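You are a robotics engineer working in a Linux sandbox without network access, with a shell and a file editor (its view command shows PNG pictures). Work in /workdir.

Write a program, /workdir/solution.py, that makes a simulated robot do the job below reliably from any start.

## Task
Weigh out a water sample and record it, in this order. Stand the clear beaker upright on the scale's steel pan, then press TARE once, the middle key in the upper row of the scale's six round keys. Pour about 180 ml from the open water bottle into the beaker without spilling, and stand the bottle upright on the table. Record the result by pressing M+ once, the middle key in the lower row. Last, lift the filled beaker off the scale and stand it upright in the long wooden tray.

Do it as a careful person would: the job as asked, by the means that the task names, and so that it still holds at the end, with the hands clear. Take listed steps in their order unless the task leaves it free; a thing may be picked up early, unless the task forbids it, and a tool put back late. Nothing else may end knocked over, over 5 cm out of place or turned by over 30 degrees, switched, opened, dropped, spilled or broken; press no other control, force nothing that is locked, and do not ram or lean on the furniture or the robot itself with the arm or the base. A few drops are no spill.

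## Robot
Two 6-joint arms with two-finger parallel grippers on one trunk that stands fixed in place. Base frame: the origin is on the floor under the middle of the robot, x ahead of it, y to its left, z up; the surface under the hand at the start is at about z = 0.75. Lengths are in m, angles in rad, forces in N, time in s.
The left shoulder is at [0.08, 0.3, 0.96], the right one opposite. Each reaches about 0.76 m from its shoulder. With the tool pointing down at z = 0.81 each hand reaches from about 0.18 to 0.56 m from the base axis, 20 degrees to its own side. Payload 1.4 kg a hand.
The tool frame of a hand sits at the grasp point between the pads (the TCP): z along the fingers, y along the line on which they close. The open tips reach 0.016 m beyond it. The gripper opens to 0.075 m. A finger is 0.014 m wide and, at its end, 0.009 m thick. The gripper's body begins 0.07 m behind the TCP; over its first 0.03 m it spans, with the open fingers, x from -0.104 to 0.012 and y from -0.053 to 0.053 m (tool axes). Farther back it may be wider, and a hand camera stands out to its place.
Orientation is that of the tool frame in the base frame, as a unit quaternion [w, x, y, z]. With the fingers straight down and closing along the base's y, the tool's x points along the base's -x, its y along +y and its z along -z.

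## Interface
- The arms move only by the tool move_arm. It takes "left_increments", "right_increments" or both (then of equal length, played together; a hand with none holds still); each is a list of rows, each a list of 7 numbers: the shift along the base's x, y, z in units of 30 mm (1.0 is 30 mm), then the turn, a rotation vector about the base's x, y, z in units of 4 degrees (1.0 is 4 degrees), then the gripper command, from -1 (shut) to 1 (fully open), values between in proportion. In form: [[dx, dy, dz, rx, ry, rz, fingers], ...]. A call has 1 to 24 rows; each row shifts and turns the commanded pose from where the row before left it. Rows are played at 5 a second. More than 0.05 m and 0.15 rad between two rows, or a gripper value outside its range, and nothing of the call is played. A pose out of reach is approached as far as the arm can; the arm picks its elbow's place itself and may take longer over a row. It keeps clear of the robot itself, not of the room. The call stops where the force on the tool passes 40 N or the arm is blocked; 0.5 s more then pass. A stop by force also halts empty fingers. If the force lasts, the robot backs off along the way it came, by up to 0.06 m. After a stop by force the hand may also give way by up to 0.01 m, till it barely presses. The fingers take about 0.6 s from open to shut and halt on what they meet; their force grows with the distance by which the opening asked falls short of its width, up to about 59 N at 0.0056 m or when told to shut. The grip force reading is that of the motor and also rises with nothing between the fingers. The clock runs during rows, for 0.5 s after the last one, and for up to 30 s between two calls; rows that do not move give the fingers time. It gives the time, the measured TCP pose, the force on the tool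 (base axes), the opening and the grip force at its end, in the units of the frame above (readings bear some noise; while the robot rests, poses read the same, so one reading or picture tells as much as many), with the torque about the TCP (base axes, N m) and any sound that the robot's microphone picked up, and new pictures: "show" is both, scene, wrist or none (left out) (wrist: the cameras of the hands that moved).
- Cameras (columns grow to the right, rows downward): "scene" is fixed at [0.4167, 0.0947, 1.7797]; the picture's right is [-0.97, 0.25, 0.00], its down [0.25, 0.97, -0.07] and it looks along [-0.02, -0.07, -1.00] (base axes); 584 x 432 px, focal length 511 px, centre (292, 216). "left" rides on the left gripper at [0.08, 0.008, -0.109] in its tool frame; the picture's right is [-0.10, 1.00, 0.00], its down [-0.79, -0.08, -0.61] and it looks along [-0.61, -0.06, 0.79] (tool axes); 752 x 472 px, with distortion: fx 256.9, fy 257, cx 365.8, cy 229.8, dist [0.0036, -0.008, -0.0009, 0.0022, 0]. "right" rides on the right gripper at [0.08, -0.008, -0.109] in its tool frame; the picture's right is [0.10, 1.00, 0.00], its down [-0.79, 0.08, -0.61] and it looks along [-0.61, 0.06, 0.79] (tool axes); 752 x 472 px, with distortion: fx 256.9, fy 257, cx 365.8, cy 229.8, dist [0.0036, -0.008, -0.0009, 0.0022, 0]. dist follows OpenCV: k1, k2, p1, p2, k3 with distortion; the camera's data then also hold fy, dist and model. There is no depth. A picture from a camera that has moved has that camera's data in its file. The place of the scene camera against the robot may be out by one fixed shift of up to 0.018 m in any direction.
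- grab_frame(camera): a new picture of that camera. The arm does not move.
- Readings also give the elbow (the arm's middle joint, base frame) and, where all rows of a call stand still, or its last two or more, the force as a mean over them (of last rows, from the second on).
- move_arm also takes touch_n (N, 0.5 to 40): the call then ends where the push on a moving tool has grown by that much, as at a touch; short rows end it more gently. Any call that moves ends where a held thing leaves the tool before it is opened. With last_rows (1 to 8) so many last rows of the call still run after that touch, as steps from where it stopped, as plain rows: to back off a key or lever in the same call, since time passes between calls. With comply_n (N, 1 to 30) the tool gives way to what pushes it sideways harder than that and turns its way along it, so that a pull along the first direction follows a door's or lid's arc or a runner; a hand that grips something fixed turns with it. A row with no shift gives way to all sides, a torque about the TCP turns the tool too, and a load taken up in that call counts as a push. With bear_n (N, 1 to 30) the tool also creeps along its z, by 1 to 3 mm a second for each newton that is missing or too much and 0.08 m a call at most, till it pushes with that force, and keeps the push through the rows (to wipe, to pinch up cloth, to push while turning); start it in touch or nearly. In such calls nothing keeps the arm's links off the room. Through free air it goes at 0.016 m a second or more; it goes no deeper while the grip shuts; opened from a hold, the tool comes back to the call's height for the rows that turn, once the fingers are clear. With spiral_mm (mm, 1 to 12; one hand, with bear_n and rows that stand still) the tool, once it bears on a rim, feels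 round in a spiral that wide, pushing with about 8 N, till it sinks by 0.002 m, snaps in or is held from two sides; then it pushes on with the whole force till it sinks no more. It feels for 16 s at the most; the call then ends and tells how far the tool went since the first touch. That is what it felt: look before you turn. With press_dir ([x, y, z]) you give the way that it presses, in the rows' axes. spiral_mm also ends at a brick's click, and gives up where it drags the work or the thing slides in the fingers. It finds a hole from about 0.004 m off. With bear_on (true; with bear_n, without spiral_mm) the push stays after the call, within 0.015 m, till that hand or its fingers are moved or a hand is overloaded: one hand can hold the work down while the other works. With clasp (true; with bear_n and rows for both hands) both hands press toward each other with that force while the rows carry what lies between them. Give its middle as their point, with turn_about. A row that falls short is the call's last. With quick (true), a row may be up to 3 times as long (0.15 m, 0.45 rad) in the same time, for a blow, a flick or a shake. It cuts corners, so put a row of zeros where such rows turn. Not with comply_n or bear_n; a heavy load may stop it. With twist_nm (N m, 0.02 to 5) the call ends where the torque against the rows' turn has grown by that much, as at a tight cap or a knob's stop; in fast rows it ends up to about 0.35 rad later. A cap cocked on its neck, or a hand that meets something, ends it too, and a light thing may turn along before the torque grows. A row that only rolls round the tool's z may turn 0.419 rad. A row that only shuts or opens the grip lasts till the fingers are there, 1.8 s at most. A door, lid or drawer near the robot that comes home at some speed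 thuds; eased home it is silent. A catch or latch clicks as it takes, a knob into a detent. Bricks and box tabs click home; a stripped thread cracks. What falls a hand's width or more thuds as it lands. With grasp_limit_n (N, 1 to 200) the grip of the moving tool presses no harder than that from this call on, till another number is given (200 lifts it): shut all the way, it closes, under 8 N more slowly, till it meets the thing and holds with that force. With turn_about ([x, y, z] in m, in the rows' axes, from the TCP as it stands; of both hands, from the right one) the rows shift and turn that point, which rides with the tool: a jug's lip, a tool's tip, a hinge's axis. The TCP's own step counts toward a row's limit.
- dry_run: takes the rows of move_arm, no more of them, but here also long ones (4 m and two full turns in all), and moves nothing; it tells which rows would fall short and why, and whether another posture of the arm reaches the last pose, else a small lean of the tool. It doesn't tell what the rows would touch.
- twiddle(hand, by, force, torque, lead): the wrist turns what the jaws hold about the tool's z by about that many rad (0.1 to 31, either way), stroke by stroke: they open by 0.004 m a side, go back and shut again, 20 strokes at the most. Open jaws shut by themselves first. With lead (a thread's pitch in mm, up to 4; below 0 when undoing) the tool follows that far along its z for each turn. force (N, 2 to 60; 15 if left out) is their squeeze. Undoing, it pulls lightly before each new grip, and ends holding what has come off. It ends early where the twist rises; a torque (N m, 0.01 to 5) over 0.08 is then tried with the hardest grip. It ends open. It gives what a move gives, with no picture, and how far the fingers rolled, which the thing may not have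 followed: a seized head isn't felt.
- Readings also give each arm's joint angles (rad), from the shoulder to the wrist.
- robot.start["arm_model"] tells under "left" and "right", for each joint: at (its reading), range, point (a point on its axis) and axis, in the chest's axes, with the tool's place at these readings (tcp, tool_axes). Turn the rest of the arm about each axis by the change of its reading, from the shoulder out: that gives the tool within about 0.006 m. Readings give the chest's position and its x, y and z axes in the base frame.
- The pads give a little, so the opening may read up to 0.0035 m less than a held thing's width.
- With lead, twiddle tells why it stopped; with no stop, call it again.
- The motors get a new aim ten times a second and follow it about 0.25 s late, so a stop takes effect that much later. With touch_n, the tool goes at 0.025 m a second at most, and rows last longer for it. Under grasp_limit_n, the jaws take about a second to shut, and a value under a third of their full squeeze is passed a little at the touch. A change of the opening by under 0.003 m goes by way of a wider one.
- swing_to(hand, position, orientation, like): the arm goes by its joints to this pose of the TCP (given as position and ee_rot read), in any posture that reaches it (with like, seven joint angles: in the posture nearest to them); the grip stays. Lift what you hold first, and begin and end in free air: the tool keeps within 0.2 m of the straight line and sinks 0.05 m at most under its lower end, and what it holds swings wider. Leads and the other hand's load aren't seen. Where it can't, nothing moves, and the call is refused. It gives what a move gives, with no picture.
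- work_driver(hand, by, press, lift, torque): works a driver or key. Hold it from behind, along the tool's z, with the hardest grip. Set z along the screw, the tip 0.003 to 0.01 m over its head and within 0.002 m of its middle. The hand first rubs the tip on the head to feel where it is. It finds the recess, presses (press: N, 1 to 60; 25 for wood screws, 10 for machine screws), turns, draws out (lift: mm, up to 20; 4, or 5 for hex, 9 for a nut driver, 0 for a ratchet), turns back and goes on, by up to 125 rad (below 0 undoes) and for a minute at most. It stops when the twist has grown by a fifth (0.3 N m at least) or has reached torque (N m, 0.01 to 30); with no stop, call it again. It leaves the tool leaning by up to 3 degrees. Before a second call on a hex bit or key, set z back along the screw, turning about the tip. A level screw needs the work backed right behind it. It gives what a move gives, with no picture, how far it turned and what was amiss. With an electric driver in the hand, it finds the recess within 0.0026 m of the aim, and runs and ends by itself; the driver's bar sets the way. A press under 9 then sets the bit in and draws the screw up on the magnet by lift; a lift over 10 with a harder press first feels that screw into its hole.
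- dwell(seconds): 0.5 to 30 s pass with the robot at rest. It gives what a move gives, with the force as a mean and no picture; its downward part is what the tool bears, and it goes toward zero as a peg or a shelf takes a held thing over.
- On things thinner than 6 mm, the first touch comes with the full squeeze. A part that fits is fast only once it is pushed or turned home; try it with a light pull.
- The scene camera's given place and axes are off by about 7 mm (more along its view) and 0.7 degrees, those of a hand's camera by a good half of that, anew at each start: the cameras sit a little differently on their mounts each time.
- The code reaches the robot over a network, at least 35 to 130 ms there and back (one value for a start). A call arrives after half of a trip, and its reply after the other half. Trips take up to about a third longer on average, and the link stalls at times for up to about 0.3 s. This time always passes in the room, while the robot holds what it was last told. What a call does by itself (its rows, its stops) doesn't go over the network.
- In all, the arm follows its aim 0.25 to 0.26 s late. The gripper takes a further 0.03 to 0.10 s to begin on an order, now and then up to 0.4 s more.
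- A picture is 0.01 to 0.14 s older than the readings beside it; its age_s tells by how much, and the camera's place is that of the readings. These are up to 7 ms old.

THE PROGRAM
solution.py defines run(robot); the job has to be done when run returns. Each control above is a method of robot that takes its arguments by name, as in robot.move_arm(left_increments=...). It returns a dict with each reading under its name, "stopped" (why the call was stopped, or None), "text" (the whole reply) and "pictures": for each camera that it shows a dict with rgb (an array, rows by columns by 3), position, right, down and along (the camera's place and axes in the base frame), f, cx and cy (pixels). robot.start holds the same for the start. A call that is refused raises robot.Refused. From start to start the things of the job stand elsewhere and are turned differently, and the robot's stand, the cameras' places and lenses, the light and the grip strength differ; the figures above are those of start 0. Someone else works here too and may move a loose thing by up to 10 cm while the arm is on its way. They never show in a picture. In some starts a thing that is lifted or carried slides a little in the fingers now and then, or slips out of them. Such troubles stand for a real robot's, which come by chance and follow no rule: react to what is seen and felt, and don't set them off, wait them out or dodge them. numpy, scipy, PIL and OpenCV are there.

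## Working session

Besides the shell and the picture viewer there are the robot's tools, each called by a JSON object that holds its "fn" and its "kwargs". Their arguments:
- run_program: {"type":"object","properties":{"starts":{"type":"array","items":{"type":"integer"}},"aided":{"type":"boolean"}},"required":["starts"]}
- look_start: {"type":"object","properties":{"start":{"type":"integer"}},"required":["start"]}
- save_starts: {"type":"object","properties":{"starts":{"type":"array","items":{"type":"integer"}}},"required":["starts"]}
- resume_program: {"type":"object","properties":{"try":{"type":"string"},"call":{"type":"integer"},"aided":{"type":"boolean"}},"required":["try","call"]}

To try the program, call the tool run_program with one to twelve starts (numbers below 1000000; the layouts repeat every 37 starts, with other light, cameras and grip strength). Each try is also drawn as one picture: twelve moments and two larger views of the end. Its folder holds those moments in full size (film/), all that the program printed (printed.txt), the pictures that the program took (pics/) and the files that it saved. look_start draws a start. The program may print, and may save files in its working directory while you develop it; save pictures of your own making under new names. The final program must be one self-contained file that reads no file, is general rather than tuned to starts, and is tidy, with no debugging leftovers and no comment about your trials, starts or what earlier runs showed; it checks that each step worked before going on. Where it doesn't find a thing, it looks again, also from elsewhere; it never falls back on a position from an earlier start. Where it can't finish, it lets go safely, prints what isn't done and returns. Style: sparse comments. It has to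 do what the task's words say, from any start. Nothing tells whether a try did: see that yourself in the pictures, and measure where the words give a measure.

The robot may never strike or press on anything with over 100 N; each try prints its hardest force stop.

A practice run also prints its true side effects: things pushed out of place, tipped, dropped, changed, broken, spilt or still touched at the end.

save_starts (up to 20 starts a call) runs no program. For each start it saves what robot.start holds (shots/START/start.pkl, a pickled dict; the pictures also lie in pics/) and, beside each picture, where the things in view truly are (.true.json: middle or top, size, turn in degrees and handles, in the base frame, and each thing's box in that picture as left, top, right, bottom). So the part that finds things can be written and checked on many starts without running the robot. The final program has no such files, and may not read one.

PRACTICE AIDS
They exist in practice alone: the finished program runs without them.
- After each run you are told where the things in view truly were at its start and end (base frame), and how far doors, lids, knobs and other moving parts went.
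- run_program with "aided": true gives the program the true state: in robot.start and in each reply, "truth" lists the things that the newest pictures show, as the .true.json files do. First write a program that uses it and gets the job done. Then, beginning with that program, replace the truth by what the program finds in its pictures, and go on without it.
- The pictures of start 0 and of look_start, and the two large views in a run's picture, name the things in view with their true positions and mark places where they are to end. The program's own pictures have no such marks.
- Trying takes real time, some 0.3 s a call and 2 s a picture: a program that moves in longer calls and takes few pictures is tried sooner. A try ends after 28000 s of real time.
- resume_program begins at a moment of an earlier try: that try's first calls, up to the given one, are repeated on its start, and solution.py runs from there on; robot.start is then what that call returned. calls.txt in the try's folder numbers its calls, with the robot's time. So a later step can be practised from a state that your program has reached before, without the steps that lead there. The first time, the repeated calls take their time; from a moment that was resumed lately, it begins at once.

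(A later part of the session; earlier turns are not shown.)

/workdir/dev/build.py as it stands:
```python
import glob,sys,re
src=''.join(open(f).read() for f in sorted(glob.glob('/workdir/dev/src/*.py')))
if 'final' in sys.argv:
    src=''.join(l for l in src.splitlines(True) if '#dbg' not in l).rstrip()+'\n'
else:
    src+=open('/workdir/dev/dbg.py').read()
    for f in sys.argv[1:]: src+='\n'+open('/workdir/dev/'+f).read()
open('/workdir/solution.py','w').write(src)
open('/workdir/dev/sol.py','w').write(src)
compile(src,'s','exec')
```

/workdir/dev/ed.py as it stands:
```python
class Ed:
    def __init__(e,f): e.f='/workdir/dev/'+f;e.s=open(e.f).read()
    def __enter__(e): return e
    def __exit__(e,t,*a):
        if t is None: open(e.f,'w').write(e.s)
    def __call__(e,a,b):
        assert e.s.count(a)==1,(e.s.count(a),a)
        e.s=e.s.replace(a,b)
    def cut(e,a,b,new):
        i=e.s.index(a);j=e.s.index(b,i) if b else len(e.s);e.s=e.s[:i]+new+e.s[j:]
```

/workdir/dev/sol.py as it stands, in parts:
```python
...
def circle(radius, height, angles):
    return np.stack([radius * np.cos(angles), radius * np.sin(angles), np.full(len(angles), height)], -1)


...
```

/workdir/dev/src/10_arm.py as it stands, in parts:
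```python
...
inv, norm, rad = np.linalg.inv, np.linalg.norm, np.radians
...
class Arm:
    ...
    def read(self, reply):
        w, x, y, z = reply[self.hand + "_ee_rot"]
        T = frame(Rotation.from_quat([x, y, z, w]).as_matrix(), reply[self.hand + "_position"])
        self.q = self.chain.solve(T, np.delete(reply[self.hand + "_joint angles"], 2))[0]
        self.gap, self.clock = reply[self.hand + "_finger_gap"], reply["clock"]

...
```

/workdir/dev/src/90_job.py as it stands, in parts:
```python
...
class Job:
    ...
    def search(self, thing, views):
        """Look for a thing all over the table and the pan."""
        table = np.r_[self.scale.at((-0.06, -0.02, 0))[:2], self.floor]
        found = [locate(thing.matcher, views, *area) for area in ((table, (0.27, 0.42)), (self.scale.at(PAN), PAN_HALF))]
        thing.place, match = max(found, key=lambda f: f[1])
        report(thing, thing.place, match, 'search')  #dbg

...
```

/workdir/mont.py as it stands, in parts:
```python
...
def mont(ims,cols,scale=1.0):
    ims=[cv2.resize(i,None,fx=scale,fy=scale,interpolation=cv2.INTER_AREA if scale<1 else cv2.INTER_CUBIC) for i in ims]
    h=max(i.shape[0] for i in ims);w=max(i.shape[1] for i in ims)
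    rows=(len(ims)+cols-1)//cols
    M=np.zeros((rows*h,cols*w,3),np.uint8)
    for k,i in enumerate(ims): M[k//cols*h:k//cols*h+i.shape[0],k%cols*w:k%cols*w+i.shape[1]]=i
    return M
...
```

{"fn": "run_program", "kwargs": {"starts": [45,50], "aided": true}}

```text
start 45: the program ran to its end; ended at 3671 s after 1984 calls; force stops 0; side effects: none; picture: runs/018_start45/film.png
truly, at the start (base frame, m): lab beaker middle [0.525, -0.061, 0.797], turned 12.0 degrees; weighing surface top [0.588, 0.177, 0.857], turned 0.0 degrees; tare key middle [0.65, 0.047, 0.821], slid to -0.0 (shut 0.0, open 0.001); water bottle middle [0.379, 0.022, 0.856], turned -11.0 degrees; work table top [0.807, -0.2, 0.75], turned 0.0 degrees; memory plus key middle [0.645, 0.032, 0.809], slid to -0.0 (shut 0.0, open 0.001); weight tray top [0.54, -0.21, 0.756], turned 0.0 degrees; steel weighing bowl middle [0.45, -0.35, 0.774], turned 0.0 degrees; scale power switch middle [0.47, 0.141, 0.805], turned to 12.0 degrees (shut -12.0, open 12.0); wooden weight tray middle [0.54, -0.21, 0.758], turned 0.0 degrees; steel scale pan middle [0.588, 0.177, 0.851], turned 0.0 degrees; bench scale middle [0.588, 0.151, 0.802], turned 0.0 degrees; ballast tub middle [0.528, -0.512, 0.793], turned 28.0 degrees; nut middle [0.703, -0.337, 0.758], turned 13.0 degrees; soup spoon middle [0.625, -0.55, 0.759], turned 79.0 degrees; nut middle [0.713, -0.351, 0.758], turned 31.0 degrees
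truly, at the end (base frame, m): lab beaker middle [0.531, 0.131, 0.904], turned 26.0 degrees; weighing surface top [0.588, 0.177, 0.857], turned 0.0 degrees; tare key middle [0.65, 0.047, 0.821], slid to -0.0 (shut 0.0, open 0.001); water bottle middle [0.614, 0.378, 0.856], turned 44.0 degrees; zero key middle [0.632, 0.047, 0.821], slid to -0.0 (shut 0.0, open 0.001); unit key middle [0.668, 0.047, 0.821], slid to -0.0 (shut 0.0, open 0.001); steel scale pan middle [0.588, 0.177, 0.851], turned 0.0 degrees; bench scale middle [0.588, 0.151, 0.802], turned 0.0 degrees; wooden weight tray middle [0.54, -0.21, 0.758], turned 0.0 degrees; weight case lid middle [0.85, -0.21, 0.8], turned to -0.0 degrees (shut 0.0, open 105.0); wooden weight case middle [0.85, -0.21, 0.765], turned 0.0 degrees; nut middle [0.703, -0.337, 0.758], turned 13.0 degrees; nut middle [0.722, -0.336, 0.758], turned 51.0 degrees; yellow sample dish middle [0.72, -0.34, 0.763], turned 0.0 degrees; nut middle [0.722, -0.346, 0.766], turned 17.0 degrees; steel weighing bowl middle [0.45, -0.35, 0.774], turned 0.0 degrees
truly, parts that move: tare key slides from 0 (shut) to 1 (open) mm: -0 at the start, -0 to 1.2 on the way, -0 at the end; memory plus key slides from 0 (shut) to 1 (open) mm: -0 at the start, -0 to -0 on the way, -0 at the end; scale power switch turns from -12 (shut) to 12 (open) degrees: 12 at the start, 12 to 12 on the way, 12 at the end; zero key slides from 0 (shut) to 1 (open) mm: -0 at the start, -0 to -0 on the way, -0 at the end; pieces key slides from 0 (shut) to 1 (open) mm: -0 at the start, -0 to -0 on the way, -0 at the end; cal key slides from 0 (shut) to 1 (open) mm: -0 at the start, -0 to -0 on the way, -0 at the end; unit key slides from 0 (shut) to 1 (open) mm: -0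 at the start, -0 to -0 on the way, -0 at the end; weight case lid turns from 0 (shut) to 105 (open) degrees: -0 at the start, -0 to -0 on the way, -0 at the end
Setback: the keys cannot be seen.
Setback: the keys cannot be seen.
Setback: the keys cannot be seen.
Setback: the keys cannot be seen.
Setback: the keys cannot be seen.
Setback: the keys cannot be seen.
Stopped because it went wrong too often. Not done: probe.

start 50: the program ran to its end; ended at 3830 s after 1976 calls; force stops 0; side effects: none; picture: runs/018_start50/film.png
truly, at the start (base frame, m): lab beaker middle [0.517, -0.067, 0.797], turned -93.0 degrees; weighing surface top [0.538, 0.177, 0.857], turned 0.0 degrees; tare key middle [0.6, 0.047, 0.821], slid to -0.0 (shut 0.0, open 0.001); water bottle middle [0.375, -0.084, 0.856], turned -41.0 degrees; work table top [0.757, -0.2, 0.75], turned 0.0 degrees; memory plus key middle [0.595, 0.032, 0.809], slid to -0.0 (shut 0.0, open 0.001); weight tray top [0.49, -0.21, 0.756], turned 0.0 degrees; steel weighing bowl middle [0.4, -0.35, 0.774], turned 0.0 degrees; scale power switch middle [0.42, 0.141, 0.805], turned to 12.0 degrees (shut -12.0, open 12.0); wooden weight tray middle [0.49, -0.21, 0.758], turned 0.0 degrees; steel scale pan middle [0.538, 0.177, 0.851], turned 0.0 degrees; bench scale middle [0.538, 0.151, 0.802], turned 0.0 degrees; ballast tub middle [0.478, -0.512, 0.793], turned 28.0 degrees; nut middle [0.653, -0.337, 0.758], turned 13.0 degrees; nut middle [0.663, -0.351, 0.758], turned 31.0 degrees; nut middle [0.672, -0.346, 0.766], turned 17.0 degrees
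truly, at the end (base frame, m): lab beaker middle [0.502, 0.148, 0.904], turned -75.0 degrees; tare key middle [0.6, 0.047, 0.821], slid to -0.0 (shut 0.0, open 0.001); water bottle middle [0.565, 0.381, 0.856], turned 0.0 degrees; work table top [0.757, -0.2, 0.75], turned 0.0 degrees; memory plus key middle [0.595, 0.032, 0.809], slid to -0.0 (shut 0.0, open 0.001); weight tray top [0.49, -0.21, 0.756], turned 0.0 degrees; zero key middle [0.582, 0.047, 0.821], slid to -0.0 (shut 0.0, open 0.001); pieces key middle [0.577, 0.032, 0.809], slid to -0.0 (shut 0.0, open 0.001); unit key middle [0.618, 0.047, 0.821], slid to -0.0 (shut 0.0, open 0.001); cal key middle [0.613, 0.032, 0.809], slid to -0.0 (shut 0.0, open 0.001); steel scale pan middle [0.538, 0.177, 0.851], turned 0.0 degrees; bench scale middle [0.538, 0.151, 0.802], turned 0.0 degrees; scale power switch middle [0.42, 0.141, 0.805], turned to 12.0 degrees (shut -12.0, open 12.0); wooden weight tray middle [0.49, -0.21, 0.758], turned 0.0 degrees; weight case lid middle [0.8, -0.21, 0.8], turned to -0.0 degrees (shut 0.0, open 105.0); wooden weight case middle [0.8, -0.21, 0.765], turned 0.0 degrees
truly, parts that move: tare key slides from 0 (shut) to 1 (open) mm: -0 at the start, -0 to 1.2 on the way, -0 at the end; memory plus key slides from 0 (shut) to 1 (open) mm: -0 at the start, -0 to -0 on the way, -0 at the end; scale power switch turns from -12 (shut) to 12 (open) degrees: 12 at the start, 12 to 12 on the way, 12 at the end; zero key slides from 0 (shut) to 1 (open) mm: -0 at the start, -0 to -0 on the way, -0 at the end; pieces key slides from 0 (shut) to 1 (open) mm: -0 at the start, -0 to -0 on the way, -0 at the end; cal key slides from 0 (shut) to 1 (open) mm: -0 at the start, -0 to -0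 on the way, -0 at the end; unit key slides from 0 (shut) to 1 (open) mm: -0 at the start, -0 to 0.1 on the way, -0 at the end; weight case lid turns from 0 (shut) to 105 (open) degrees: -0 at the start, -0 to -0 on the way, -0 at the end
Setback: the keys cannot be seen.
Setback: the keys cannot be seen.
Setback: the keys cannot be seen.
Setback: the keys cannot be seen.
Setback: the keys cannot be seen.
Setback: the keys cannot be seen.
Stopped because it went wrong too often. Not done: probe.
```

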